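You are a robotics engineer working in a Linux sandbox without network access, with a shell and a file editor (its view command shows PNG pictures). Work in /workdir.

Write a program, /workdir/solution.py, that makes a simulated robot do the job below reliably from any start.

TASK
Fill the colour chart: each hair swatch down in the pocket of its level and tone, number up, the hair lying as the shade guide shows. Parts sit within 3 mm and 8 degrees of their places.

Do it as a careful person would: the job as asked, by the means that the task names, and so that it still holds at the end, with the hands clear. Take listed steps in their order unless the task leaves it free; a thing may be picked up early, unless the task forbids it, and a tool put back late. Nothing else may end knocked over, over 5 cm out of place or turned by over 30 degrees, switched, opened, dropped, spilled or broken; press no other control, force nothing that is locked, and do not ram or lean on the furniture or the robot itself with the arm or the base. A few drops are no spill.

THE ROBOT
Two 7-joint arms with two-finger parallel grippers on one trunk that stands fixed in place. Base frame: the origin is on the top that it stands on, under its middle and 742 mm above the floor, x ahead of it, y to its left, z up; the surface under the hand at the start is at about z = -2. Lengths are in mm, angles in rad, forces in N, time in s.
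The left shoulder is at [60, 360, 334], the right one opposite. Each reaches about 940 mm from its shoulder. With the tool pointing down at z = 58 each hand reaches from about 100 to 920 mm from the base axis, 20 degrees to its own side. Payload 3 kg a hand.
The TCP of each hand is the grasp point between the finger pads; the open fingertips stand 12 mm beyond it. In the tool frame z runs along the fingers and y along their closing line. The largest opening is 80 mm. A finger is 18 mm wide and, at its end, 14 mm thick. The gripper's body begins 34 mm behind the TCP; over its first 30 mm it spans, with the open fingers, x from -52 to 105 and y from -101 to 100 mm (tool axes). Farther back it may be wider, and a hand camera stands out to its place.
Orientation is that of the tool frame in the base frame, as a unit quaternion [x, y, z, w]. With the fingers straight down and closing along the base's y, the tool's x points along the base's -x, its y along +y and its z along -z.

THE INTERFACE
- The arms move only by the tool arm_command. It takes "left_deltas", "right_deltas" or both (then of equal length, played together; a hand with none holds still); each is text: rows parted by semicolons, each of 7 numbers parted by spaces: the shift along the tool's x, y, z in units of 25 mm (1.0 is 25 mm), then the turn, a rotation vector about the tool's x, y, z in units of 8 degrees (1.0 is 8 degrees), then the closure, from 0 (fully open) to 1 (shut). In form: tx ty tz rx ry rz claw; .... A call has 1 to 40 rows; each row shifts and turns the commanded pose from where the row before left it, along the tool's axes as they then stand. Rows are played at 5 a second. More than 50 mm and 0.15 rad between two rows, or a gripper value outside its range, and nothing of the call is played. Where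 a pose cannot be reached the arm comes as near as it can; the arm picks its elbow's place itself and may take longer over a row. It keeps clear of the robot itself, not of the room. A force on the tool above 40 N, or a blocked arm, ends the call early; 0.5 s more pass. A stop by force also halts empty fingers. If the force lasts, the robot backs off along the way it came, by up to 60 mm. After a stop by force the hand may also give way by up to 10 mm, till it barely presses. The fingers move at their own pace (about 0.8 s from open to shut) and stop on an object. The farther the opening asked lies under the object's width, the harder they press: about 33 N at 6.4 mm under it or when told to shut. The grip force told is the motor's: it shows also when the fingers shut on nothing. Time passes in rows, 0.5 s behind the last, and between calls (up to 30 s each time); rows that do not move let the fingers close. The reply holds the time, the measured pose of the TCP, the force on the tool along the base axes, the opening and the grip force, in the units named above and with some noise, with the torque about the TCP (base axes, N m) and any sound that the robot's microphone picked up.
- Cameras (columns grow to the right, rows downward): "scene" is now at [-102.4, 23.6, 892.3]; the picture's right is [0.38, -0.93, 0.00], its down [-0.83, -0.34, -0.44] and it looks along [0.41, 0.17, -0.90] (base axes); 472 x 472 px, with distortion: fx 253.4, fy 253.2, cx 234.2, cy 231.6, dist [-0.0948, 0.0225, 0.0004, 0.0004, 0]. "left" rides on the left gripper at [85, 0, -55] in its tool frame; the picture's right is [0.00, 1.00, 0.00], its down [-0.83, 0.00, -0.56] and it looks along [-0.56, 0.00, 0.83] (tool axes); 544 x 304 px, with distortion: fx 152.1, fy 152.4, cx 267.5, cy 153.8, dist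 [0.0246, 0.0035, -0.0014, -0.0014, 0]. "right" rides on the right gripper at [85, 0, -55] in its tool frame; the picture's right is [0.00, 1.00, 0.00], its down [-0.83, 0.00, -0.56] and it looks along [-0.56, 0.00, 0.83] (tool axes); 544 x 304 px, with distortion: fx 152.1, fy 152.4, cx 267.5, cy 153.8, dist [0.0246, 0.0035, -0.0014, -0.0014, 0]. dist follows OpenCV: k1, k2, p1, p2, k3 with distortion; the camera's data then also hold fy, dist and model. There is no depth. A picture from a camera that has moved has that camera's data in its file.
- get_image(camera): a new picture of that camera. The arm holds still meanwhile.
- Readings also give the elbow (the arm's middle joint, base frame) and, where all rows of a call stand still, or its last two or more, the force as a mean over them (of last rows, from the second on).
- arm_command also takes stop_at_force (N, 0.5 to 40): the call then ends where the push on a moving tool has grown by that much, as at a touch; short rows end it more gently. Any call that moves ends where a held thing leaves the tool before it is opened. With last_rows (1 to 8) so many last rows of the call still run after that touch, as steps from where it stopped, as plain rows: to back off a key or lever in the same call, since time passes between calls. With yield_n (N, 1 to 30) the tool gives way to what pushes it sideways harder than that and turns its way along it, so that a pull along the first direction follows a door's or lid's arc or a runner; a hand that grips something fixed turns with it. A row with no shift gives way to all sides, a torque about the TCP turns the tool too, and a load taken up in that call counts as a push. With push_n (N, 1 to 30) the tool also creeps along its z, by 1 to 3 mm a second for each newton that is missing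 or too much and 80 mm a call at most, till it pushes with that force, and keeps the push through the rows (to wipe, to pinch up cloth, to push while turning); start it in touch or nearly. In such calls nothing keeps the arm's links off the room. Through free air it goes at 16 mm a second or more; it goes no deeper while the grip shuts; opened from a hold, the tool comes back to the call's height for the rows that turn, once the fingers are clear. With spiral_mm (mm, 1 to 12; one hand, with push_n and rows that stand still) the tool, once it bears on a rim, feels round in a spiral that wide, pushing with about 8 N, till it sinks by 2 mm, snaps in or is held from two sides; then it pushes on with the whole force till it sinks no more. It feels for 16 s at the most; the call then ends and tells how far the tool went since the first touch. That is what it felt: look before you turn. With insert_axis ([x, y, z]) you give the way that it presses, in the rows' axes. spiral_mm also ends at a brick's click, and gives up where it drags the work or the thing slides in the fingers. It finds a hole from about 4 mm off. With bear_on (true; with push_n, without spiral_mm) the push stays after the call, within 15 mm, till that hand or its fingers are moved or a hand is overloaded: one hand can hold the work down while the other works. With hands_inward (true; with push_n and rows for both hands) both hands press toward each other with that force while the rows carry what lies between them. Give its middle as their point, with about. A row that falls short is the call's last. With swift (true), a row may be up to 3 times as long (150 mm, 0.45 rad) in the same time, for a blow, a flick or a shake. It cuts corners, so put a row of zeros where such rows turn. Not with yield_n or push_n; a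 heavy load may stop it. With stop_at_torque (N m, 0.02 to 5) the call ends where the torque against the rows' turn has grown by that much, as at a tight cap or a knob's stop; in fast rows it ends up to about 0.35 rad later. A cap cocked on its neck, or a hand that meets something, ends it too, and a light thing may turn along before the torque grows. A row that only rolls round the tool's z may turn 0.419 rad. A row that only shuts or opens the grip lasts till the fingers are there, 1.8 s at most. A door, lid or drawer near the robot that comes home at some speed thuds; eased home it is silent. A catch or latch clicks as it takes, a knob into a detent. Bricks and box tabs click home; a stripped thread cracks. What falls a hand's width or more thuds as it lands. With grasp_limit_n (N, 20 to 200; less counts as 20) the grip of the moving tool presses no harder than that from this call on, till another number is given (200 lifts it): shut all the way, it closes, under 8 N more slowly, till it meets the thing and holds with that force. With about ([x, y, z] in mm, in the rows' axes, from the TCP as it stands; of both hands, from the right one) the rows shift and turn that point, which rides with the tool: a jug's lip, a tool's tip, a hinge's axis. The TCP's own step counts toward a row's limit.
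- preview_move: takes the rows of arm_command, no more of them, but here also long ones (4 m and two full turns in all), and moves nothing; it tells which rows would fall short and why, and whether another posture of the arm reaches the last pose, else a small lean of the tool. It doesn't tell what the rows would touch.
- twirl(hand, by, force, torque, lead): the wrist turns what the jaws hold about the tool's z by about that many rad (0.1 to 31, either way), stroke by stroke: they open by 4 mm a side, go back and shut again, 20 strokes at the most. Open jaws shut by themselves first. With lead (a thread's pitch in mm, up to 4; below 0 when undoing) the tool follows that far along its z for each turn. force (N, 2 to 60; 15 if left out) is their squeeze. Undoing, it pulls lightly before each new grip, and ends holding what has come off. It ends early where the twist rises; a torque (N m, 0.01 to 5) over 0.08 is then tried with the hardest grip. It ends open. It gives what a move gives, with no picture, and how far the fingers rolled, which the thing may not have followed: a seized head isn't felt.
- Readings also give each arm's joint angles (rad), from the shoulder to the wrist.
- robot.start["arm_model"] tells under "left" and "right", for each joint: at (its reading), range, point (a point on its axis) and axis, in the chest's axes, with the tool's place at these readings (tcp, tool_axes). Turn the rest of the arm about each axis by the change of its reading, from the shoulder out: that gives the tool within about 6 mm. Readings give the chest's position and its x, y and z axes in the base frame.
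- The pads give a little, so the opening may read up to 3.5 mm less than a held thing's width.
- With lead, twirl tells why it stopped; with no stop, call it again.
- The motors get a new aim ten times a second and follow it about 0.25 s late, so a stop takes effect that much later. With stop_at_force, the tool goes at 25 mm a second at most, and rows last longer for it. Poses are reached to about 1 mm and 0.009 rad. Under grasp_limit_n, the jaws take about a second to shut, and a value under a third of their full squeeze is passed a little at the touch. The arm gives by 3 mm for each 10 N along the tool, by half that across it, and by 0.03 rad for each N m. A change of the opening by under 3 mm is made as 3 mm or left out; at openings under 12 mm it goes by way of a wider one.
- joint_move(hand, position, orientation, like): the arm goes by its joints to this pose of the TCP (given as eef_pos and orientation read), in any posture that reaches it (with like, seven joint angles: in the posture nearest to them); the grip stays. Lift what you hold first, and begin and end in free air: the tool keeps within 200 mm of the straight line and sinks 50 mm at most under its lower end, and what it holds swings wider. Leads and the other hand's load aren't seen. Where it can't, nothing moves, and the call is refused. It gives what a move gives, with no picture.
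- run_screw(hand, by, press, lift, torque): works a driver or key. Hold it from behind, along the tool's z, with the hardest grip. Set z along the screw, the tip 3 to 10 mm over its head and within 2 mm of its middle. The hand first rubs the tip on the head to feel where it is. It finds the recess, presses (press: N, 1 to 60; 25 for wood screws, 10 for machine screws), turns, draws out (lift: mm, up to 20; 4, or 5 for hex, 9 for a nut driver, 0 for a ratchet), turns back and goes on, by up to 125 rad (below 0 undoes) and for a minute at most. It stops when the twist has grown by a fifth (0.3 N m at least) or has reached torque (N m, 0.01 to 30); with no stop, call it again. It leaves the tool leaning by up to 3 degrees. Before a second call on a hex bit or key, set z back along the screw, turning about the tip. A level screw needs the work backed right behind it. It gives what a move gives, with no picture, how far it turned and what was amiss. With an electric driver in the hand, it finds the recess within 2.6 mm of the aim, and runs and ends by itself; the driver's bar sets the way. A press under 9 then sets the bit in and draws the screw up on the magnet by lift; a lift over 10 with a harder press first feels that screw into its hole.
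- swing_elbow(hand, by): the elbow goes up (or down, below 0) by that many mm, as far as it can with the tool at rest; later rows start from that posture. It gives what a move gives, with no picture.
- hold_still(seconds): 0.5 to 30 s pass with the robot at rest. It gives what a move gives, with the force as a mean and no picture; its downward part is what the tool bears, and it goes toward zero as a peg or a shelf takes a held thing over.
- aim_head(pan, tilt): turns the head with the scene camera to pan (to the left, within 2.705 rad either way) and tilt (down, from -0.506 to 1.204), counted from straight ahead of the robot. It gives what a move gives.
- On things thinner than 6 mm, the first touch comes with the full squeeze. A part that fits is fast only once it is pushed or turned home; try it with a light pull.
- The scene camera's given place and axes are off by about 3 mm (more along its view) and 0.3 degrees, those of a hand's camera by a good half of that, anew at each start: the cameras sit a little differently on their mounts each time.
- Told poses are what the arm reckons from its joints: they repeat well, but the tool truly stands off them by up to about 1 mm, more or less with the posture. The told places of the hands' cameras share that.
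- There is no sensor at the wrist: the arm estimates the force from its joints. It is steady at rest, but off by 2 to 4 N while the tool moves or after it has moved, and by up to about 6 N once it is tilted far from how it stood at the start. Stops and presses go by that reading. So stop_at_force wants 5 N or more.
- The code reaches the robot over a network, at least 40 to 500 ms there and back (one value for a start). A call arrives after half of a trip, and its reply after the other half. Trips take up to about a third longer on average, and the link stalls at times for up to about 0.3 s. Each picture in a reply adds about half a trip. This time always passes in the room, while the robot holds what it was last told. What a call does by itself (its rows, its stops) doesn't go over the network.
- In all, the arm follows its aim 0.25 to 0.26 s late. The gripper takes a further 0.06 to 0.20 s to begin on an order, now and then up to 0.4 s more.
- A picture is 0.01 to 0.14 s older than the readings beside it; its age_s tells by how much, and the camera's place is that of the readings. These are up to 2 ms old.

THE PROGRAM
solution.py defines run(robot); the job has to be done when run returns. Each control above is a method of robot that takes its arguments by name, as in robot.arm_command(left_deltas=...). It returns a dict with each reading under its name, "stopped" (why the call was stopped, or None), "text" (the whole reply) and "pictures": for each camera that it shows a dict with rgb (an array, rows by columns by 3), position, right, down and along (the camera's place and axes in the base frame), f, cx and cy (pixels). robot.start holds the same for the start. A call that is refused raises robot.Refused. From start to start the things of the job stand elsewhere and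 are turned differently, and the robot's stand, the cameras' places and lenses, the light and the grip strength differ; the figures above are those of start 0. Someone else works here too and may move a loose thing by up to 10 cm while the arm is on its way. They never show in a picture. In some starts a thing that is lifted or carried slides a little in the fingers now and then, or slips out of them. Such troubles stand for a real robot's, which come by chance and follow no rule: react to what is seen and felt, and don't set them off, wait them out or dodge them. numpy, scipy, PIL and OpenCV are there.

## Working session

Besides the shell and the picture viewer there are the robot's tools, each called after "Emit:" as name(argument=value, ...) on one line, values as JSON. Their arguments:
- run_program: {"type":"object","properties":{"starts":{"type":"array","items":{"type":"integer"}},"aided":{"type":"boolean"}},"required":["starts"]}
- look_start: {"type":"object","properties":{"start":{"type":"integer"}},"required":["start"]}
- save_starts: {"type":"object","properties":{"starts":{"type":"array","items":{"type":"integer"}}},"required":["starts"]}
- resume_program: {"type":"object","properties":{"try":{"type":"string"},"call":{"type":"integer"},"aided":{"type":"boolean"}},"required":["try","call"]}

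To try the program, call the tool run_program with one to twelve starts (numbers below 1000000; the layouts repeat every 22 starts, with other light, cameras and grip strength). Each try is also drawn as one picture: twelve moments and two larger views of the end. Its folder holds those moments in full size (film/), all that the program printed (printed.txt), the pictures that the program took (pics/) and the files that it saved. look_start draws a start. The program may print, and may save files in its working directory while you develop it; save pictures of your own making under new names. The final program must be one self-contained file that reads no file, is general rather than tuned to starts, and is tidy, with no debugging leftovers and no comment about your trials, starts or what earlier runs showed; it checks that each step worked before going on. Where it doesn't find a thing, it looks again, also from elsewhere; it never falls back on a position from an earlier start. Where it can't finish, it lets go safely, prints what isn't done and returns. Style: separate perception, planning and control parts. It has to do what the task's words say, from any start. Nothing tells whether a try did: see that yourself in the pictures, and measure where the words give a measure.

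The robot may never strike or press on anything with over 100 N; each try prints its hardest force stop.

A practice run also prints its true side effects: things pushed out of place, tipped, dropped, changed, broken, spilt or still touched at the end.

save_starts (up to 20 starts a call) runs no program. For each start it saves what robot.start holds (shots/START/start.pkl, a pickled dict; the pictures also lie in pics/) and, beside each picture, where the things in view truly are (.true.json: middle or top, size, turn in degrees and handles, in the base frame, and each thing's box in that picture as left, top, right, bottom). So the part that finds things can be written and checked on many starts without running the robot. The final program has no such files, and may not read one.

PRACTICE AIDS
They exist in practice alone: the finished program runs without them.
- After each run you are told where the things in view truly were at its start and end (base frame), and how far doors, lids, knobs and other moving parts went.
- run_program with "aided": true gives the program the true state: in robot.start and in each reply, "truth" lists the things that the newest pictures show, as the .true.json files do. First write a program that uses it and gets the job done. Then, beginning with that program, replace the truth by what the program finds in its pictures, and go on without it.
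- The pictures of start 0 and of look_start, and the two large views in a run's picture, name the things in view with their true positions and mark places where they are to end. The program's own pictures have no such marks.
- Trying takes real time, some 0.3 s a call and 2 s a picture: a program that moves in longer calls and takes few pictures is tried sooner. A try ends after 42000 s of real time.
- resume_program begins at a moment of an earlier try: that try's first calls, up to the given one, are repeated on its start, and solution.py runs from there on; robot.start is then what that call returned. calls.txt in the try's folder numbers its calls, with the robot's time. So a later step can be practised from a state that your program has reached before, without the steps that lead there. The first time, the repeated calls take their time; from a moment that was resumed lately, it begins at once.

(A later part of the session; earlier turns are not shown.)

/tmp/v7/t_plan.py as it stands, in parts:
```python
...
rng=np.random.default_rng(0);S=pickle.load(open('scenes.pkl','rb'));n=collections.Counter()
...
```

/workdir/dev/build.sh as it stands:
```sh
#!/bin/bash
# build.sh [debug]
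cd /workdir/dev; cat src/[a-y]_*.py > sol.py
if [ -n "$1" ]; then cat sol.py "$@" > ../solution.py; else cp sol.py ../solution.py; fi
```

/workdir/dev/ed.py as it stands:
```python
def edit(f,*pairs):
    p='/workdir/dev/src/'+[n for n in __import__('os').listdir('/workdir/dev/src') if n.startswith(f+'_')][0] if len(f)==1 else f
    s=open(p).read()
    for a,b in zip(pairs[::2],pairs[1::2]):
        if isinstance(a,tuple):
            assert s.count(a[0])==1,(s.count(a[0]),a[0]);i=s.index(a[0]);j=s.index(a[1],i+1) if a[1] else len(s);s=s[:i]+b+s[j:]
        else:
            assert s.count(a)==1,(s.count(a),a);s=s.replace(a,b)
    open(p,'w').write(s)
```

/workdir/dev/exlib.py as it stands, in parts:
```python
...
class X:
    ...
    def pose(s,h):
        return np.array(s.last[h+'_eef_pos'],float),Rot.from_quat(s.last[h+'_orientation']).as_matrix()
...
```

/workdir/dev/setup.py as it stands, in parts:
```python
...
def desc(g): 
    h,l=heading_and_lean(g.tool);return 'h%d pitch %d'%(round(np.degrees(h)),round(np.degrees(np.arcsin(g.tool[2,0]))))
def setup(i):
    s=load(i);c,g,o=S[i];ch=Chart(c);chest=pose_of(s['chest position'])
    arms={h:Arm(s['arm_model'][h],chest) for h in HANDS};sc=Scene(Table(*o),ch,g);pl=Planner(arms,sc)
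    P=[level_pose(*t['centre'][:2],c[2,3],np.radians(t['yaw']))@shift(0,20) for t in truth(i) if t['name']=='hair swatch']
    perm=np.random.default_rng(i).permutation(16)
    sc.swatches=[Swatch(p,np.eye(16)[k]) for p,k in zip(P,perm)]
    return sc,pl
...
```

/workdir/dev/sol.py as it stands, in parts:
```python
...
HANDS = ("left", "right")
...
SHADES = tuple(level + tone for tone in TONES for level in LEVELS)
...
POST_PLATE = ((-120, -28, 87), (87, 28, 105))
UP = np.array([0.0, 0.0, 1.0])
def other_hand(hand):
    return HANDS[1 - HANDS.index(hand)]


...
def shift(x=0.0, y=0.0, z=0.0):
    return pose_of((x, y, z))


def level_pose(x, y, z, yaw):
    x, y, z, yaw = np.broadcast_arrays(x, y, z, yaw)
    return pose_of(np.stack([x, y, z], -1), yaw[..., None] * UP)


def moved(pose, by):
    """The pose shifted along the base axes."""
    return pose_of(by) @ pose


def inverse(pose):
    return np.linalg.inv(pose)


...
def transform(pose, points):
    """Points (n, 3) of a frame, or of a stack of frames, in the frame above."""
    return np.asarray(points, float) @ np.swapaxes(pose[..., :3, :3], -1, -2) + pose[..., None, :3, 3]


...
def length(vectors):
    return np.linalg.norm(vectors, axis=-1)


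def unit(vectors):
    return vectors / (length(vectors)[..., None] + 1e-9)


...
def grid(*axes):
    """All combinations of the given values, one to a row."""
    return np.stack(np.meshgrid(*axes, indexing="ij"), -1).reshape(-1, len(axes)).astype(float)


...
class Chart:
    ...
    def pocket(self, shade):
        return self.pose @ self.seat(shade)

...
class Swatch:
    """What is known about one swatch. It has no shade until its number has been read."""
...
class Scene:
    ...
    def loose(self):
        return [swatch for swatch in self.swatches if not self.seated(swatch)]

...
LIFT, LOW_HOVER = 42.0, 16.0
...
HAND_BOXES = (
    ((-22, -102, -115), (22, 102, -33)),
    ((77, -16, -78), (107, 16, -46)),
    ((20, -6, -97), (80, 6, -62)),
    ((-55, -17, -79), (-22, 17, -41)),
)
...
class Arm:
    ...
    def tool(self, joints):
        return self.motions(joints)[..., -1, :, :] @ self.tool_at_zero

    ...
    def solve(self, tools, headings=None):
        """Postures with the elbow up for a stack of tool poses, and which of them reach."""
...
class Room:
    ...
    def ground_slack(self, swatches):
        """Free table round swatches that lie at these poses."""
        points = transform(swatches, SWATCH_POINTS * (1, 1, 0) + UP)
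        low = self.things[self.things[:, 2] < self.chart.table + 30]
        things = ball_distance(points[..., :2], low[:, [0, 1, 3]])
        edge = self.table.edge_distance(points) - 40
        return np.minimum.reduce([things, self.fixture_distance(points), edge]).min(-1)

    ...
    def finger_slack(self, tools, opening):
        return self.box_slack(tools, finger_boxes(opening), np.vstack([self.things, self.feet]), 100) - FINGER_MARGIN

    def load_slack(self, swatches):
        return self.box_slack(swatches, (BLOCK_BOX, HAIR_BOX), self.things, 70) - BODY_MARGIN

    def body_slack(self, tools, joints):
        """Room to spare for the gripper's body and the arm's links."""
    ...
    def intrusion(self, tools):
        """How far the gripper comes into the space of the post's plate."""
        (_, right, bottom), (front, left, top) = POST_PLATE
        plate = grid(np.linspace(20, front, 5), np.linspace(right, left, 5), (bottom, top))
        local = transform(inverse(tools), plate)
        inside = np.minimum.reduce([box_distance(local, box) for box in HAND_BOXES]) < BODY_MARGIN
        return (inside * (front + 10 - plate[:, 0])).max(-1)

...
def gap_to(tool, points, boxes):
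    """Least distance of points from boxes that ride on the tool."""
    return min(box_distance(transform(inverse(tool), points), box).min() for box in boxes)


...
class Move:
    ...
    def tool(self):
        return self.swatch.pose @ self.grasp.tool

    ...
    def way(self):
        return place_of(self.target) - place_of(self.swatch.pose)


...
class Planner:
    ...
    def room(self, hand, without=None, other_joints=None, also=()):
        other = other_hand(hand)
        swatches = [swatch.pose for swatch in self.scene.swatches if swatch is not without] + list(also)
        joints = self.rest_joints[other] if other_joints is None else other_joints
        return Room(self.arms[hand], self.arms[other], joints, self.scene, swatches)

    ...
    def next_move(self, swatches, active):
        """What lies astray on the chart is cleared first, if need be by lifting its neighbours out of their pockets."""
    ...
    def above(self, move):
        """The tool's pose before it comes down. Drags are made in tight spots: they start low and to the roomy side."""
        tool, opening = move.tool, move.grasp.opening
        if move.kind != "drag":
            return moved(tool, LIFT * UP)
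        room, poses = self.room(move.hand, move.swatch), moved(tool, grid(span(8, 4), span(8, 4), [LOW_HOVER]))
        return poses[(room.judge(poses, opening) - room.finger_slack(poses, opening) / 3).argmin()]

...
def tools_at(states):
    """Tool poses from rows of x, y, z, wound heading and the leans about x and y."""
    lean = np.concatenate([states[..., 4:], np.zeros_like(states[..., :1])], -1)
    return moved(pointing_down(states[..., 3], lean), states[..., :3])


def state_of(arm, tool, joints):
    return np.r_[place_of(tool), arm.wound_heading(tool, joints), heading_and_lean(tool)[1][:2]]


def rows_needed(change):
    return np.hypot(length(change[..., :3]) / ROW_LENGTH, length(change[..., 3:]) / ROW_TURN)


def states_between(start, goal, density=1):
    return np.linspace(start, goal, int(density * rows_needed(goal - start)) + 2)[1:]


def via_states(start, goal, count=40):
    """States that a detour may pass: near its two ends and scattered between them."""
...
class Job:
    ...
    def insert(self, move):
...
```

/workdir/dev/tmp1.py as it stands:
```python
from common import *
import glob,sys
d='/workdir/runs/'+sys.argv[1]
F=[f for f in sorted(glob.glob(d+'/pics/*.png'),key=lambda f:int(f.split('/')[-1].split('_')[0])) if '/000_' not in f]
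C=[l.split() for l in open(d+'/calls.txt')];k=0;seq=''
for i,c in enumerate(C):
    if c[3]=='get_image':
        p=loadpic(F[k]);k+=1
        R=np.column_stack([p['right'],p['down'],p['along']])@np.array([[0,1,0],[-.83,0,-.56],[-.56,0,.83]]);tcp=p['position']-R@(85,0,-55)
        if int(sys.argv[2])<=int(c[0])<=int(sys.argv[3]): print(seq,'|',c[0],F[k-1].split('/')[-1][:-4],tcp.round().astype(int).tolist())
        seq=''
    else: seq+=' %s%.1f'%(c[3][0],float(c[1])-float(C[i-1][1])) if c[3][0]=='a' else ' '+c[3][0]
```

```bash
cd /workdir/dev; grep -n "TUG\|DRAG\|PUSH\|RELAY\|INSERT\|Setback\|PREVIEW\|grip\|SEARCH" ../runs/045_start2530/printed.txt | cut -c1-250 | head -70; python tmp1.py 043_start2530 620 1132 | awk '{print}' | tail -42
```

```text
15: 687.9 SEARCH 2
45: 773.4 #72 TUG 10.1 right cost 16.1 [ 76.  -16.   -6.3] 123.3 h110 p45 op40 turn0 [156.4 -56.5  -6.3] 123.3
47: 798.0    grip 20.3
51: 808.9 #84 RELAY 10.1 left cost 5.8 [161.3 -59.6  -6.2] 137.8 h180 p-12 op32 turn0 [ 175.1 -107.7   -5.1] 90.0
55: 838.9    grip 14.6
58: 849.2 #102 INSERT 10.1 left cost 0.0 [ 175.9 -109.1   -5.5] 90.1 h-90 p0 
60: 859.4    grip 19.0
65: 875.6 #119 TUG 8.3 left cost 27.7 [ 54.9 216.7  -6. ] -127.0 h-125 p45 op40 turn0 [ 27.3 205.   -6. ] -127.0
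70: 894.1    grip 24.4
72: 899.0 #131 RELAY 8.3 left cost 10.4 [ 25.6 204.5  -6. ] -129.5 h180 p44 op32 turn0 [177.2 103.8  -5.1] -45.0
73:Setback: there is no clear way.
80: 925.9 #142 RELAY 8.3 left cost 12.8 [ 26.4 205.4  -6.2] -129.6 h180 p44 op32 turn0 [177.2 103.8  -5.1] -45.0
88: 960.4    grip 14.6
89:Setback: there is no clear way.
92: 994.7 #165 RELAY 8.3 left cost 8.6 [-35.7 152.3  -6.3] -179.6 h-180 p44 op32 turn0 [177.2 103.8  -5.1] -45.0
94:1003.8    grip 14.6
95:Setback: there is no clear way.
98:1040.8 #178 RELAY 8.3 left cost 6.2 [-92.   94.4  -5.9] -179.6 h-90 p0 op32 turn0 [-161.6   41.4   -5.1] 135.0
100:1054.6    grip 19.0
105:1067.2 #192 INSERT 8.3 left cost 0.1 [-162.3   42.3   -5.5] 134.4 h-90 p0 
108:1076.7    grip 19.0
109:Setback: there is no clear way.
115:1100.1 #212 INSERT 8.3 left cost 0.0 [-194.3   28.3   -6.4] 90.0 h-90 p0 
120:1112.5    grip 19.0
121:Setback: there is no clear way.
126:1137.0 #233 INSERT 8.3 left cost 0.4 [-190.5   13.3   -6.3] 134.9 h-90 p0 
129:1147.2    grip 19.0
130:Setback: there is no clear way.
137:1176.8 #254 INSERT 8.3 left cost 0.4 [-174.5   47.    -6.1] 0.0 h-90 p0 
140:1188.6    grip 19.0
141:Setback: there is no clear way.
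144:1213.5 #270 INSERT 8.3 left cost 0.4 [-159.4   13.3   -5.2] 45.3 h-90 p0 
147:1223.5    grip 19.0
148:Setback: there is no clear way.
153:1247.8 #289 INSERT 8.3 left cost 0.8 [-189.4   40.7   -6.1] 45.6 h-90 p0 
156:1258.9    grip 19.0
157:Setback: there is no clear way.
160:1280.8 #305 INSERT 8.3 left cost 0.5 [-161.    70.1   -5.8] 45.3 h-90 p0 
163:1291.2    grip 19.0
164:Setback: there is no clear way.
169:1319.1 #324 INSERT 8.3 left cost 1.4 [-188.8   13.3   -6.2] 135.2 h90 p0 
176:1339.5    grip 19.0
177:Setback: there is no clear way.
182:1362.6 #348 INSERT 8.3 right cost 1.1 [-188.8   13.    -5.6] 135.4 h-90 p0 
191:Setback: there is no clear way.
204:1440.6 #383 INSERT 8.3 left cost 3.5 [-189.8   12.6   -6.4] 135.2 h-90 p0 
211:1461.5    grip 19.0
212:Setback: there is no clear way.
220:1494.2 #417 INSERT 8.3 left cost 1.2 [-161.2   41.9   -5.9] -44.8 h-90 p0 
222:1505.3    grip 19.0
223:Setback: there is no clear way.
 a4.9 a5.8 a1.6 | 981 1047_right [181, 2, 49]
 p a2.2 | 984 1050_right [213, 34, 76]
 p a1.0 | 987 1053_right [212, 33, 86]
 p a3.5 | 990 1056_right [261, 51, 85]
 p a4.3 | 993 1059_right [222, 123, 87]
 p a3.8 j j a1.0 j p a2.0 j j a3.0 | 1005 1071_left [167, -82, 85]
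 a1.5 p a4.7 | 1009 1075_left [56, 195, 36]
 p a1.0 | 1012 1078_left [-6, 202, 36]
 a2.7 a5.8 a1.5 | 1016 1082_left [84, 199, 60]
 p a1.5 | 1019 1085_left [172, 158, 51]
 p a4.8 j p a6.3 | 1025 1091_right [144, 203, 56]
 a4.5 a1.2 a1.6 p a2.3 | 1031 1098_right [371, 78, 54]
 a2.6 a0.8 a0.9 a0.8 a1.9 a6.7 a1.6 a1.3 | 1040 1107_right [372, 79, 56]
 p a1.5 | 1043 1110_right [428, 132, 86]
 p a1.6 | 1046 1113_right [281, 81, 87]
 p a1.6 | 1049 1116_right [215, 211, 86]
 p a4.5 | 1052 1119_right [144, 28, 55]
 p a3.1 | 1055 1122_right [540, 133, 87]
 p a1.6 | 1058 1125_right [393, 82, 86]
 p a1.7 | 1061 1128_right [439, 231, 86]
 p a1.6 | 1064 1131_right [295, 178, 87]
 p a2.0 | 1067 1134_right [145, 25, 55]
 p a3.2 | 1070 1137_right [540, 133, 85]
 p a1.7 | 1073 1140_right [394, 82, 86]
 p a1.6 | 1076 1143_right [440, 228, 86]
 p a1.6 | 1079 1146_right [295, 178, 87]
 p a2.0 | 1082 1149_right [144, 27, 55]
 p a3.1 | 1085 1152_right [540, 132, 85]
 p a1.7 | 1088 1155_right [394, 82, 86]
 p a1.7 | 1091 1159_right [440, 228, 86]
 p a1.7 | 1094 1162_right [295, 177, 87]
 p a2.0 | 1097 1165_right [145, 27, 55]
 p a3.1 | 1100 1168_right [540, 133, 86]
 p a1.7 | 1103 1171_right [394, 82, 87]
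 p a1.7 | 1106 1174_right [439, 229, 86]
 p a1.7 | 1109 1177_right [295, 178, 86]
 p a2.0 | 1112 1180_right [145, 27, 55]
 p a3.1 | 1115 1183_right [540, 132, 86]
 p a1.6 | 1118 1186_right [393, 82, 87]
 p a1.7 | 1121 1189_right [441, 228, 86]
 p a1.6 | 1124 1192_right [295, 177, 86]
 p a2.0 | 1127 1195_right [144, 27, 55]
```

```bash
cd /workdir/dev; cat > /tmp/e3.py <<'EOF'
import sys; sys.path.insert(0,'/workdir/dev')
from ed import edit
edit('c',
('def routes(room,', 'def safe_stretch'), '''def paths(nodes, clear):
    """Chains of states with clear legs from the first node to the second, the shortest first."""
    costs = rows_needed(nodes[:, None] - nodes) + 1
    passable = functools.cache(lambda a, b: clear(states_between(nodes[a], nodes[b], 2)).all())
    for _ in range(400):
        distances, towards_goal = dijkstra(costs, indices=1, return_predecessors=True)
        if np.isinf(distances[0]):
            return
        path = [0]
        while path[-1] != 1:
            path.append(towards_goal[path[-1]])
        legs = list(zip(path, path[1:]))
        blocked = next((leg for leg in legs if not passable(*leg)), None)
        if blocked is None:
            yield nodes[path]
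            blocked = max(legs, key=lambda leg: costs[leg])
        costs[blocked] = costs[blocked[::-1]] = 0
        for node in set(blocked) - {0, 1}:
            costs[node] *= 1.15
            costs[:, node] *= 1.15


def routes(room, tool, joints, goal_tool, opening, held, trail):
    """Clear ways to a tool pose, as stacks of poses and of their usual postures.

    The trail collects the corners of the ways found; it leads back out of a tight place where nothing else does.
    """
    arm = room.arm
    ends = np.array([state_of(arm, tool, joints), state_of(arm, goal_tool, arm.solve(goal_tool[None])[0][0])])

    def slacks(states):
        tools = tools_at(states)
        postures, reached = arm.solve(tools, states[:, 3])
        fingers, body = room.finger_slack(tools, opening) - 12, room.body_slack(tools, postures) - 4
        load = [] if held is None else [room.load_slack(tools @ held)]
        return np.array([reached - 0.5, fingers, body, -room.intrusion(tools), *load])

    allowed = np.minimum(slacks(ends).min(1, keepdims=True), 0) - 0.3

    def clear(states):
        return (slacks(states) > allowed).all(0)

    for vias in (via_states(*ends), list(trail)):
        nodes = np.array([*ends, *vias])
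        for path in paths(nodes[clear(nodes)], clear):
            trail.extend(path[:-1])
            states = np.vstack([ends[:1], *map(states_between, path, path[1:])])
            yield tools_at(states), arm.solve(tools_at(states), states[:, 3])[0]


''',
'''NEIGHBOURHOOD = 45.0
''', '''NEIGHBOURHOOD = 45.0
ROBOT_FRONT = 150.0
''',
'''(points[:, 0] > 150)]''', '''(points[:, 0] > ROBOT_FRONT)]''',
'''        places = []
        for point in points[''', '''        points, places = points[points[:, 0] > ROBOT_FRONT], []
        for point in points[''')
edit('e',
'''        self.handlings = collections.Counter()
''', '''        self.handlings = collections.Counter()
        self.trails = {name: collections.deque(maxlen=TRAIL_LENGTH) for name in HANDS}
''',
'''MOST_HANDLINGS = 16
''', '''MOST_HANDLINGS = 16
TRAIL_LENGTH = 26
''',
'''hand.opening), self.held)''', '''hand.opening), self.held, self.trails[name])''')
EOF
python /tmp/e3.py; ./build.sh; python lint.py; cat t_cover.py; grep -n "routes(" *.py | grep -v "^sol.py" | cut -c1-200; grep -h "tug\|push\|drag" /tmp/tp_*.txt | wc -l; grep "tug\|push\|drag" /tmp/tp_*.txt | cut -c9-110
```

```text
unused def run
long lines 0 of 2315
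from setup import *
def case(seed):
    rng=np.random.default_rng(seed);zone=('foot','foot','post','guide')[seed%4]
    while True:
        L=int(rng.integers(22));sc,pl=setup(L);a=rng.uniform(-np.pi,np.pi);d=np.array([np.cos(a),np.sin(a),0])
        p={'foot':(60,rng.choice([-360,360]),0)+rng.uniform(110,160)*d,'post':rng.uniform(90,125)*d,'guide':transform(sc.guide,[(rng.uniform(-220,220),-rng.uniform(30,45),0)])[0]}[zone]
        k=transform(inverse(sc.chart.pose),[p])[0]
        P=level_pose(*p[:2],sc.chart.table,rng.uniform(-np.pi,np.pi))@shift(0,20)
        pts=transform(P,SWATCH_POINTS*(1,1,0)+UP)
        if abs(k[0])<470 and -355<k[1]<235 and p[0]>30 and box_distance(transform(inverse(sc.chart.pose),pts),BOARD_BOX).min()>8: break
    sc.swatches=[Swatch(P,np.eye(16)[rng.integers(16)])]
    return rng,zone,L,p,sc,pl
if __name__=='__main__':
  for seed in eval(sys.argv[1]):
    rng,zone,L,p,sc,pl=case(seed);sw=sc.swatches[0];y0=np.degrees(yaw_of(sw.pose));log=[];t0=time.time()
    if not pl.outlooks(place_of(sw.pose)+18*UP,65,pl.rests): log.append('NOLOOK')
    for k in range(8):
        if not sc.loose(): break
        m=pl.next_move(sc.swatches,None)
        if m.kind is None: log.append('STUCK');break
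        h=m.hand;r=next(routes(pl.room(h),pl.rests[h],pl.rest_joints[h],moved(sw.pose@m.grasp.tool,LIFT*UP),m.grasp.opening),None)
        if r is None: log.append('NOROUTE');pl.failures.append(replace(m,swatch=replace(m.swatch)));continue
        log.append('%s%d'%(m.kind[0],m.cost)+'*'*int(pl.room(m.hand).intrusion((sw.pose@m.grasp.tool)[None])[0]>0)+('@%d,%d'%tuple(m.target[:2,3]))*(len(sys.argv)>2));sw.pose=m.target
    else: log.append('LONG')
    print(seed,zone,'L%d'%L,p[:2].round().astype(int).tolist(),int(y0),' '.join(log),flush=True)
ex5.py:8:        H=hands[h];r=next(routes(pl.room(h,None,hands[other_hand(h)].joints),H.tool,H.joints,goal,H.width),None)
ex7.py:15:            r=next(routes(room,hand.tool,hand.joints,goal,80),None)
t_cover.py:21:        h=m.hand;r=next(routes(pl.room(h),pl.rests[h],pl.rest_joints[h],moved(sw.pose@m.grasp.tool,LIFT*UP),m.grasp.opening),None)
t_edge.py:21:        h=m.hand;r=next(routes(pl.room(h),pl.rests[h],pl.rest_joints[h],moved(sw.pose@m.grasp.tool,LIFT*UP),m.grasp.opening),None)
t_plan.py:16:        t=time.time();r=next(routes(pl.room(h,sw,J[other_hand(h)]),tools[h],J[h],goal,op,held),None)
t_scene2.py:16:        r=next(routes(pl.room(h,other_joints=oj),H[h].tool,H[h].joints,pl.rests[h],80),None);res.append(None if r is None else len(r[0]))
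28
0.txt:   drag right 15.7 [ 76. -15.] 123.0 h75 pitch 44 80.0 y-9 z28 [75. 49.] 
0.txt:   tug left 27.5 [ 55. 216.] -127.0 h-125 pitch 45 40.0 y4 z17 [-28. -12.] 
0.txt:   tug left 18.6 [ 27. 204.] -127.0 h-110 pitch 44 40.0 y5 z17 [ 89. -11.] 
0.txt:Counter({'insert': 16, 'elbow': 2, 'relay': 2, 'tug': 2, 'drag': 1})
12.txt:   tug left 10.4 [ 91. 552.] 9.0 h-90 pitch 32 40.0 y4 z17 [82. 37.] 
12.txt:Counter({'insert': 16, 'elbow': 4, 'relay': 3, 'tug': 1})
14.txt:   tug left 7.3 [288. 374.] 121.0 h90 pitch 32 40.0 y-12 z17 [30.  1.] 
14.txt:   tug left 14.6 [169. 449.] -104.0 h-55 pitch 45 40.0 y4 z17 [77. 46.] 
14.txt:   push left 16.4 [ 17. -98.] 114.0 h-165 pitch -26 80.0 y-26 z18 [70. 57.] 
14.txt:   push left 11.8 [ 89. -43.] 132.0 h10 pitch 45 80.0 y75 z18 [80. 41.] 
14.txt:Counter({'insert': 16, 'elbow': 7, 'relay': 5, 'tug': 2, 'push': 2})
15.txt:   tug right 11.0 [  38. -171.] 124.0 h125 pitch 32 40.0 y-3 z17 [90.  6.] 
15.txt:   tug left 11.8 [170. 358.] 112.0 h70 pitch 45 40.0 y-34 z17 [ 83. -35.] 
15.txt:Counter({'insert': 16, 'relay': 6, 'elbow': 2, 'tug': 2})
18.txt:   tug left 11.3 [173. 494.] -162.0 h90 pitch 44 40.0 y-5 z17 [86. 28.] 
18.txt:Counter({'insert': 16, 'elbow': 2, 'relay': 2, 'tug': 1})
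20.txt:   tug right 10.3 [189. 323.] 78.0 h-90 pitch -26 40.0 y-24 z17 [ 67. -60.] 
20.txt:   drag left 20.2 [ 81. 254.] -71.0 h150 pitch 52 80.0 y18 z27 [ 88. -17.] 
20.txt:Counter({'insert': 16, 'elbow': 4, 'relay': 3, 'tug': 1, 'drag': 1})
21.txt:   drag right 17.0 [147. 263.] -69.0 h-15 pitch -33 80.0 y25 z28 [84. 32.] 
21.txt:Counter({'insert': 16, 'elbow': 4, 'drag': 1})
6.txt:   tug left 9.0 [ 198. -321.] 65.0 h-70 pitch -26 40.0 y-18 z17 [85. 31.] 
6.txt:Counter({'insert': 16, 'elbow': 9, 'relay': 2, 'tug': 1})
7.txt:   tug right 8.5 [140. 244.] 68.0 h-110 pitch -15 40.0 y-23 z16 [ 23. -55.] 
7.txt:Counter({'insert': 16, 'elbow': 6, 'relay': 2, 'tug': 1})
9.txt:   push right 10.0 [ 82. 191.] 173.0 h115 pitch -15 80.0 y-28 z17 [ 89. -11.] 
9.txt:   push right 11.4 [195. 320.] 172.0 h35 pitch 35 80.0 y11 z18 [ 71. -55.] 
9.txt:Counter({'insert': 16, 'elbow': 7, 'relay': 3, 'push': 2})
```

```bash
cd /workdir/dev; sed -i 's/m.grasp.opening),None)/m.grasp.opening,None,[]),None)/' t_cover.py t_edge.py; sed -i 's/goal,op,held),None)/goal,op,held,[]),None)/' t_plan.py; sed -i 's/pl.rests\[h\],80),None)/pl.rests[h],80,None,[]),None)/' t_scene2.py; cat setup.py; cat > t_hard.py <<'EOF'
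# t_hard.py 'cases' 'seeds' : Monte-Carlo of the hard swatches, with routes, noisy slides and drags that fail unless the block leads
from setup import *
H=[(0,76,-15,123),(0,55,216,-127),(0,26,205,-129.6),(20,81,254,-71),(21,147,263,-69),(14,17,-98,114),(14,169,449,-104),(12,91,552,9),(15,38,-171,124),(15,170,358,112),(18,173,494,-162),(20,189,323,78),(6,198,-321,65),(7,140,244,68),(9,82,191,173),(9,195,320,172)]
for ci,seed in itertools.product(eval(sys.argv[1]),eval(sys.argv[2])):
    L,x,y,a=H[ci];rng=np.random.default_rng(100*ci+seed);sc,pl=setup(L);k=int(rng.integers(16));j=seed>0;t0=time.time()
    sw=Swatch(level_pose(*((x,y)+j*rng.normal(0,1.2,2)),sc.chart.table,np.radians(a+j*rng.normal(0,1.2))),np.eye(16)[k])
    sc.swatches=[sw]+[Swatch(sc.chart.pocket(s),np.eye(16)[i]) for i,s in enumerate(SHADES) if i!=k]
    tools=dict(pl.rests);J=dict(pl.rest_joints);TR={h:collections.deque(maxlen=TRAIL_LENGTH) for h in HANDS};log=[];act=None
    def go(h,goal,op,held=None):
        room=pl.room(h,None if held is None else sw,J[other_hand(h)]);t=time.time()
        r=next(routes(room,tools[h],J[h],goal,op,held,TR[h]),None)
        if r is None: return False
        if r[0][:,2,3].max()>540 or length(r[0][:,:2,3]-pl.arms[h].shoulder[:2]).min()<90: log.append('over')
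        tools[h]=goal;J[h]=r[1][-1];return True
    for n in range(16):
        if not sc.loose(): break
        m=pl.next_move([sw],act)
        if m.kind is None: log.append('STUCK');break
        planned=replace(m,swatch=replace(sw));pl.tried.append(planned);h=m.hand
        log.append('%s%s%d'%(h[0].upper(),m.kind[0],m.cost)+'*'*int(pl.room(h).intrusion(m.tool[None])[0]>0))
        if act and act!=h and not go(act,pl.rests[act],32): log.append('NOPARK')
        act=h
        if not go(h,pl.above(m),m.grasp.opening): log.append('NOROUTE');pl.failures.append(planned);continue
        goal=moved(m.target@m.grasp.tool,(LIFT-10*(m.kind=='insert'))*UP)
        if m.kind in('insert','relay'):
            if not go(h,goal,20,inverse(m.grasp.tool)): log.append('NOCARRY');pl.failures.append(planned);continue
            sw.pose=m.target;continue
        tools[h]=goal;J[h]=pl.arms[h].solve(goal[None])[0][0]
        if m.kind=='drag' and (unit(m.way)@sw.pose[:3,:3])[1]<.6: log.append('skid');pl.failures.append(planned);continue
        sw.pose=m.target;s=(6,.5) if m.kind=='push' else (2,.15)
        for _ in range(20):
            P=m.target@level_pose(*rng.normal(0,s[0],2)-(0,10),0,rng.normal(0,s[1]))@shift(y=10)
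            if pl.room(h,sw).ground_slack(P[None])[0]>0: sw.pose=P;break
        log[-1]+='@%d,%d'%tuple(sw.pose[:2,3])
    else: log.append('LONG')
    print(ci,seed,H[ci],' '.join(log),'%.0fs'%(time.time()-t0),flush=True)
EOF
export OMP_NUM_THREADS=1; (python t_hard.py '[2,0]' 'range(5)' > /tmp/h1.txt 2>&1 & python t_hard.py '[1,3,4]' 'range(4)' > /tmp/h2.txt 2>&1; wait); cat /tmp/h1.txt /tmp/h2.txt
```

```text
from common import load,truth,pickle,loadpic
from sol import *
import time,sys
np.set_printoptions(suppress=True,precision=2,linewidth=200)
S=pickle.load(open('/workdir/dev/scenes.pkl','rb'))
def desc(g): 
    h,l=heading_and_lean(g.tool);return 'h%d pitch %d'%(round(np.degrees(h)),round(np.degrees(np.arcsin(g.tool[2,0]))))
def setup(i):
    s=load(i);c,g,o=S[i];ch=Chart(c);chest=pose_of(s['chest position'])
    arms={h:Arm(s['arm_model'][h],chest) for h in HANDS};sc=Scene(Table(*o),ch,g);pl=Planner(arms,sc)
    P=[level_pose(*t['centre'][:2],c[2,3],np.radians(t['yaw']))@shift(0,20) for t in truth(i) if t['name']=='hair swatch']
    perm=np.random.default_rng(i).permutation(16)
    sc.swatches=[Swatch(p,np.eye(16)[k]) for p,k in zip(P,perm)]
    return sc,pl
def only(sc,x,y):
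    sc.swatches=[min(sc.swatches,key=lambda w:length(place_of(w.pose)[:2]-(x,y)))];return sc.swatches[0]
2 0 (0, 26, 205, -129.6) Lr10 Ri0 23s
2 1 (0, 26, 205, -129.6) Lr10 Ri0 15s
2 2 (0, 26, 205, -129.6) Lr10 Ri0 15s
2 3 (0, 26, 205, -129.6) Lt19@120,217 Ri2 3s
2 4 (0, 26, 205, -129.6) Lt18@113,194 Ri1 3s
0 0 (0, 76, -15, 123) Rt16*@167,-13 Ri0 3s
0 1 (0, 76, -15, 123) Rt14*@162,-33 Ri0 3s
0 2 (0, 76, -15, 123) Rt15*@161,-12 Ri0 3s
0 3 (0, 76, -15, 123) Rt16*@158,14 Ri1 3s
0 4 (0, 76, -15, 123) Rt16*@165,-32 Ri1 4s
1 0 (0, 55, 216, -127) Lt27@30,205 Lt18@118,180 Ri1 15s
1 1 (0, 55, 216, -127) Lt27@27,206 Lt18@111,172 Ri1 7s
1 2 (0, 55, 216, -127) Rt14@113,144 Ri2 2s
1 3 (0, 55, 216, -127) Lt27@21,205 Lr8 NOROUTE Lr11 NOROUTE Lr13 NOROUTE Lr16 NOROUTE Lr18 NOROUTE Lt20@109,210 Ri1 31s
3 0 (20, 81, 254, -71) Ld19@168,235 Rr5 Ri0 6s
3 1 (20, 81, 254, -71) Ld17@163,232 Rr5 Ri0 6s
3 2 (20, 81, 254, -71) Ld18@170,237 Rr5 Ri0 6s
3 3 (20, 81, 254, -71) Ld18@171,237 Rr5 Ri0 6s
4 0 (21, 147, 263, -69) Rd16@233,251 Ri0 3s
4 1 (21, 147, 263, -69) Rd16@231,249 Ri0 3s
4 2 (21, 147, 263, -69) Rd16@228,228 Ri0 3s
4 3 (21, 147, 263, -69) Rd16@239,246 Ri0 3s
```

```bash
cd /workdir/dev; export OMP_NUM_THREADS=1; (python t_hard.py 'range(5,11)' 'range(1,4)' > /tmp/h1.txt 2>&1 & python t_hard.py 'range(11,16)' 'range(1,4)' > /tmp/h2.txt 2>&1; wait); cat /tmp/h1.txt /tmp/h2.txt; grep -n POST_PLATE src/*.py | head -3; cat > tmp7.py <<'EOF'
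from setup import *
sc,pl=setup(0);sw=Swatch(level_pose(76,-15.5,sc.chart.table,np.radians(123)),np.eye(16)[3]);sc.swatches=[sw]
lo,hi=POST_PLATE;P=grid(np.arange(0,hi[0]+.1,1),np.arange(lo[1],hi[1]+.1,1),np.arange(lo[2],hi[2]+.1,2))
for k in range(5):
    m=pl.next_move([sw],None)
    print(m.kind,m.hand,'%.1f'%m.cost,desc(m.grasp),m.way.round(),[round(gap_to(T,P,HAND_BOXES),1) for T in [m.tool,moved(m.tool,15*UP),pl.above(m)]+[moved(m.tool,s*m.way) for s in (.1,.3,.6)]],transform(m.tool,[(92,0,-62)]).round())
    pl.tried.append(m);pl.failures.append(m)
EOF
python tmp7.py; ls ../runs/045_start2530/pics | sort -n | sed -n 8,16p; sed -n 44,50p ../runs/045_start2530/printed.txt
```

```text
5 1 (14, 17, -98, 114) Lp16@85,-43 Lp14@128,-127 Li2 13s
5 2 (14, 17, -98, 114) Lp13@100,-39 Lr8 Li0 11s
5 3 (14, 17, -98, 114) Lp16@88,-46 Lr7 Li0 8s
6 1 (14, 169, 449, -104) Lt12@252,477 Lr5 Li0 4s
6 2 (14, 169, 449, -104) Lt12@254,474 Lr5 Li0 4s
6 3 (14, 169, 449, -104) Lt12@244,492 Lr5 Li0 5s
7 1 (12, 91, 552, 9) Lr5 Li0 4s
7 2 (12, 91, 552, 9) Lr5 Li0 4s
7 3 (12, 91, 552, 9) Lr6 Li1 4s
8 1 (15, 38, -171, 124) Rp10@129,-190 Li1 3s
8 2 (15, 38, -171, 124) Rp10@132,-180 Li0 3s
8 3 (15, 38, -171, 124) Rt11@128,-164 Li0 4s
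9 1 (15, 170, 358, 112) Lt11@239,304 Ri3 2s
9 2 (15, 170, 358, 112) Lt11@242,307 Ri2 2s
9 3 (15, 170, 358, 112) Lt11@256,320 Ri2 2s
10 1 (18, 173, 494, -162) Lr8 Ri0 4s
10 2 (18, 173, 494, -162) Lr8 Ri0 4s
10 3 (18, 173, 494, -162) Lr8 Ri0 4s
11 1 (20, 189, 323, 78) Rt9@235,250 Ri0 11s
11 2 (20, 189, 323, 78) Rt8@237,241 Ri0 3s
11 3 (20, 189, 323, 78) Rt9@236,248 Ri0 3s
12 1 (6, 198, -321, 65) Lt9@278,-289 Li0 5s
12 2 (6, 198, -321, 65) Lt8@282,-285 Li0 5s
12 3 (6, 198, -321, 65) Lt8@284,-289 Li0 5s
13 1 (7, 140, 244, 68) Rt8@160,185 Ri0 2s
13 2 (7, 140, 244, 68) Rt8@177,202 Ri0 2s
13 3 (7, 140, 244, 68) Rt8@164,184 Ri0 2s
14 1 (9, 82, 191, 173) Rp9@180,180 Ri0 3s
14 2 (9, 82, 191, 173) Rp9@163,181 Ri0 3s
14 3 (9, 82, 191, 173) Rp10@161,178 Ri1 3s
15 1 (9, 195, 320, 172) Rp11@270,256 Ri1 3s
15 2 (9, 195, 320, 172) Rp10@276,260 Ri0 3s
15 3 (9, 195, 320, 172) Rp11@265,276 Ri0 3s
src/a_geometry.py:62:POST_PLATE = ((-120, -28, 87), (87, 28, 105))
src/b_perception.py:693:        view.hide(corners(POST_PLATE, 4))
src/c_planning.py:276:        (_, right, bottom), (front, left, top) = POST_PLATE
tug right 15.7 h90 pitch 45 [ 88. -19.   0.] [np.float64(-1.7), np.float64(12.6), np.float64(9.8), np.float64(-1.0), np.float64(12.0), np.float64(32.3)] [[ 88.  -8. 125.]]
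drag right 19.1 h75 pitch 44 [ 49. -75.   0.] [np.float64(14.5), np.float64(7.4), np.float64(10.6), np.float64(19.5), np.float64(23.0), np.float64(33.8)] [[ 86. -55. 135.]]
push left 19.2 h45 pitch 45 [19. 88.  0.] [np.float64(-0.6), np.float64(13.6), np.float64(5.8), np.float64(-1.0), np.float64(-1.5), np.float64(-1.0)] [[ 60. -43. 126.]]
tug left 19.8 h90 pitch 45 [ 67. -60.   0.] [np.float64(-1.7), np.float64(12.6), np.float64(9.8), np.float64(-1.6), np.float64(7.1), np.float64(25.2)] [[ 88.  -8. 125.]]
push left 21.7 h50 pitch 45 [ 28. -86.   0.] [np.float64(18.9), np.float64(8.3), np.float64(-3.0), np.float64(12.2), np.float64(-0.8), np.float64(-1.0)] [[ 64.  65. 126.]]
450_right.png
453_right.json
453_right.png
456_right.json
456_right.png
459_right.json
459_right.png
462_right.json
462_right.png
 773.4 search done 0 16
 773.4 #72 TUG 10.1 right cost 16.1 [ 76.  -16.   -6.3] 123.3 h110 p45 op40 turn0 [156.4 -56.5  -6.3] 123.3
 790.8    read 10.1(0.98/1.5/1.6) 1.4s
 798.0    grip 20.3
 805.7    read 10.1(0.98/1.6/2.1) 0.5s
 805.7 #81 look [162. -59.   3.] 0 
 808.9    read 10.1(0.99/2.0/4.4) 0.7s
```

```bash
cd /workdir/dev; ./build.sh dbg.py res.py
```

```text
(no output)
```

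Emit:
resume_program(try="043_start2530", call=391)

```text
start 2530: the program ran to its end; ended at 1091 s after 221 calls; force stops 0; side effects: none; picture: runs/046_start2530/film.png
truly, at the start (base frame, mm): hair swatch middle [267.0, -138.0, 2.0], turned 44.0 degrees; hair swatch middle [124.0, -99.0, 2.0], turned 20.0 degrees; hair swatch middle [272.0, 408.0, 2.0], turned 174.0 degrees; hair swatch middle [93.0, -4.0, 2.0], turned 123.0 degrees; hair swatch middle [387.0, 387.0, 2.0], turned -3.0 degrees; hair swatch middle [194.0, -82.0, 2.0], turned 23.0 degrees; hair swatch middle [39.0, 228.0, 2.0], turned -128.0 degrees; hair swatch middle [485.0, 420.0, 2.0], turned -104.0 degrees; hair swatch middle [556.0, 247.0, 2.0], turned 142.0 degrees; hair swatch middle [458.0, 334.0, 2.0], turned 101.0 degrees; hair swatch middle [252.0, -45.0, 2.0], turned -148.0 degrees; hair swatch middle [630.0, 447.0, 2.0], turned -116.0 degrees; hair swatch middle [128.0, 118.0, 2.0], turned -27.0 degrees; hair swatch middle [396.0, 577.0, 2.0], turned 150.0 degrees; hair swatch middle [184.0, 31.0, 2.0], turned -117.0 degrees; hair swatch middle [697.0, 194.0, 2.0], turned 155.0 degrees
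truly, at the end (base frame, mm): hair swatch middle [469.0, 113.0, 12.0], turned -134.0 degrees; hair swatch middle [438.0, 81.0, 12.0], turned -134.0 degrees; hair swatch middle [405.0, 47.0, 12.0], turned -134.0 degrees; hair swatch middle [373.0, 14.0, 12.0], turned -134.0 degrees; hair swatch middle [420.0, 162.0, 12.0], turned -134.0 degrees; hair swatch middle [388.0, 129.0, 12.0], turned -134.0 degrees; hair swatch middle [356.0, 96.0, 12.0], turned -134.0 degrees; hair swatch middle [323.0, 63.0, 12.0], turned -134.0 degrees; hair swatch middle [370.0, 209.0, 12.0], turned -134.0 degrees; hair swatch middle [338.0, 176.0, 12.0], turned -134.0 degrees; hair swatch middle [306.0, 144.0, 12.0], turned -134.0 degrees; hair swatch middle [274.0, 110.0, 12.0], turned -134.0 degrees; hair swatch middle [320.0, 258.0, 12.0], turned -134.0 degrees; hair swatch middle [288.0, 225.0, 12.0], turned -134.0 degrees; hair swatch middle [256.0, 191.0, 12.0], turned -134.0 degrees; hair swatch middle [225.0, 159.0, 12.0], turned -134.0 degrees
(0.97/1.5/1.4) 1.1s
 985.0    grip 14.6
1004.0    STOP #167 stopped in row 15 (left hand): the force on the tool changed by as much as was asked; the commanded pose now lies on the row's lin [178.7, 101.8, 23.8] [-2.0, 3.2, 0.3] 14.6
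1010.0    read 8.3(0.97/1.5/1.3) 0.5s
1010.0 #170 INSERT 8.3 right cost 0.1 [176.2 102.5  -5.5] -44.7 h-90 p0 
1010.0    posture left [178.8 101.8  65.3] -0.412 -> -0.152 -0.19 
1012.3    posture left [178.8 101.8  65.3] -0.152 -> -0.021 0.03 
1017.4    posture left [338.4 345.7 426.5] -0.286 -> -0.141 -0.13 
1018.6    posture left [338.4 345.7 426.5] -0.141 -> 0.024 0.02 
1021.0    posture left [368.6 391.9 494.4] -0.075 -> -0.01 0.0 
1027.0    read 8.6(0.96/0.9/0.4) 10.4(0.97/1.2/1.4) 8.3(0.99/2.6/4.1) 10.6(0.96/1.3/1.5) 1.8s
1030.5    read 8.3(0.97/1.3/1.1) 0.4s
1036.0    grip 19.0
1041.4    held [-0.29 -1.38  0.76] [-0.57  0.16  0.43] [0.91] [0.96] 
1041.4    pocket [-1.1  -0.5  -0.79]
1047.4    seat True [-0.15  0.24  0.56] F [ 0.8 -3.8  5.4] 19.0
1050.1    read 8.3(0.98/1.3/1.3) 6.3(0.97/1.3/1.2) 10.3(0.98/1.3/1.2) 0.9s
1050.1 #196 look [484. 100.  13.] 0 
1053.5    read 8.1(0.98/1.4/1.7) 6.1(0.99/1.7/2.6) 4.1(0.99/2.0/6.8) 10.1(0.97/1.2/0.8) 1.9s
1053.5 #199 look [434. 149.  13.] 0 
1057.8    read 4.1(0.99/1.2/1.8) 6.1(0.98/1.2/0.9) 8.1(0.98/1.2/1.1) 6.3(0.99/2.0/3.7) 8.3(0.99/2.0/3.7) 10.1(0.97/1.2/1.1) 4.3(0.99/2.0/6.7) 2.0s
1057.8 #202 look [338.  49.  13.] 0 
1062.0    read 6.1(0.96/1.0/0.4) 8.3(0.98/1.7/2.2) 8.1(0.97/1.1/0.5) 6.3(0.98/1.5/1.5) 10.1(0.97/1.2/0.8) 10.3(0.98/2.0/4.1) 4.3(0.98/1.2/2.1) 2.1s
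1062.0 #205 look [384. 196.  13.] 0 
1066.6    read 6.3(0.98/1.2/1.0) 6.4(0.99/2.0/4.1) 4.4(0.99/2.0/8.3) 8.3(0.97/1.2/0.9) 4.3(0.98/1.2/1.6) 10.3(0.97/1.2/0.8) 8.4(0.99/2.0/4.1) 2.0s
1066.6 #208 look [288.  97.  12.] 0 
1071.5    read 8.3(0.96/1.1/0.4) 6.3(0.95/1.0/0.4) 8.4(0.99/1.7/2.5) 6.4(0.98/1.4/1.7) 10.3(0.97/1.2/0.7) 10.4(0.98/2.0/5.2) 4.4(0.99/1.2/2.9) 2.0s
1071.5 #211 look [335. 245.  13.] 0 
1076.7    read 6.4(0.98/1.2/0.9) 4.4(0.98/1.2/2.1) 6.6(0.99/2.0/3.8) 8.4(0.98/1.2/1.0) 8.6(0.99/2.0/3.8) 4.6(0.99/1.9/6.1) 10.4(0.97/1.2/1.4) 1.9s
1076.7 #214 look [239. 146.  12.] 0 
1081.6    read 6.4(0.96/1.0/0.5) 8.6(0.98/1.7/2.4) 10.4(0.98/1.2/1.0) 6.6(0.98/1.5/1.6) 8.4(0.97/1.1/0.7) 10.6(0.99/2.0/4.6) 4.6(0.98/1.2/2.4) 1.9s
1088.3    posture right [ 364.4 -298.9  493.1] -0.257 -> -0.131 -0.13 
1089.5    posture right [ 364.4 -298.9  493.1] -0.131 -> 0.003 -0.0 
All swatches are in their pockets.
cpu 131 pics 47
```

```bash
cd /workdir/dev; grep "TUG\|DRAG\|PUSH\|RELAY\|INSERT\|Setback" ../runs/046_start2530/printed.txt | cut -c1-160; cp -r src src_v9; ./build.sh; python lint.py; md5sum ../solution.py
```

```text
 779.1 #72 TUG 10.1 right cost 16.2 [ 75.7 -16.2  -6.5] 123.6 h110 p45 op40 turn0 [156.3 -56.2  -6.5] 123.6
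 817.4 #84 RELAY 10.1 left cost 5.8 [162.9 -59.3  -6.3] 137.6 h180 p-12 op32 turn0 [ 175.1 -107.7   -5.1] 90.0
 859.4 #102 INSERT 10.1 left cost 0.0 [ 176.5 -108.2   -6.2] 89.5 h-90 p0 
 884.4 #116 TUG 8.3 left cost 27.7 [ 55.2 216.7  -6.2] -127.1 h-125 p45 op40 turn0 [ 27.6 205.   -6.2] -127.1
 931.8 #138 RELAY 8.3 left cost 8.7 [ 27.1 204.3  -6.4] -135.1 h-180 p44 op32 turn0 [177.2 103.8  -5.1] -45.0
Setback: the fingers missed swatch 8.3.
 972.8 #158 RELAY 8.3 left cost 11.3 [ 24.9 207.   -5.8] -134.9 h180 p44 op32 turn0 [177.2 103.8  -5.1] -45.0
1010.0 #170 INSERT 8.3 right cost 0.1 [176.2 102.5  -5.5] -44.7 h-90 p0 
unused def run
long lines 0 of 2315
2105f162cc2893e470b42cebd6ad6dc0  ../solution.py
```

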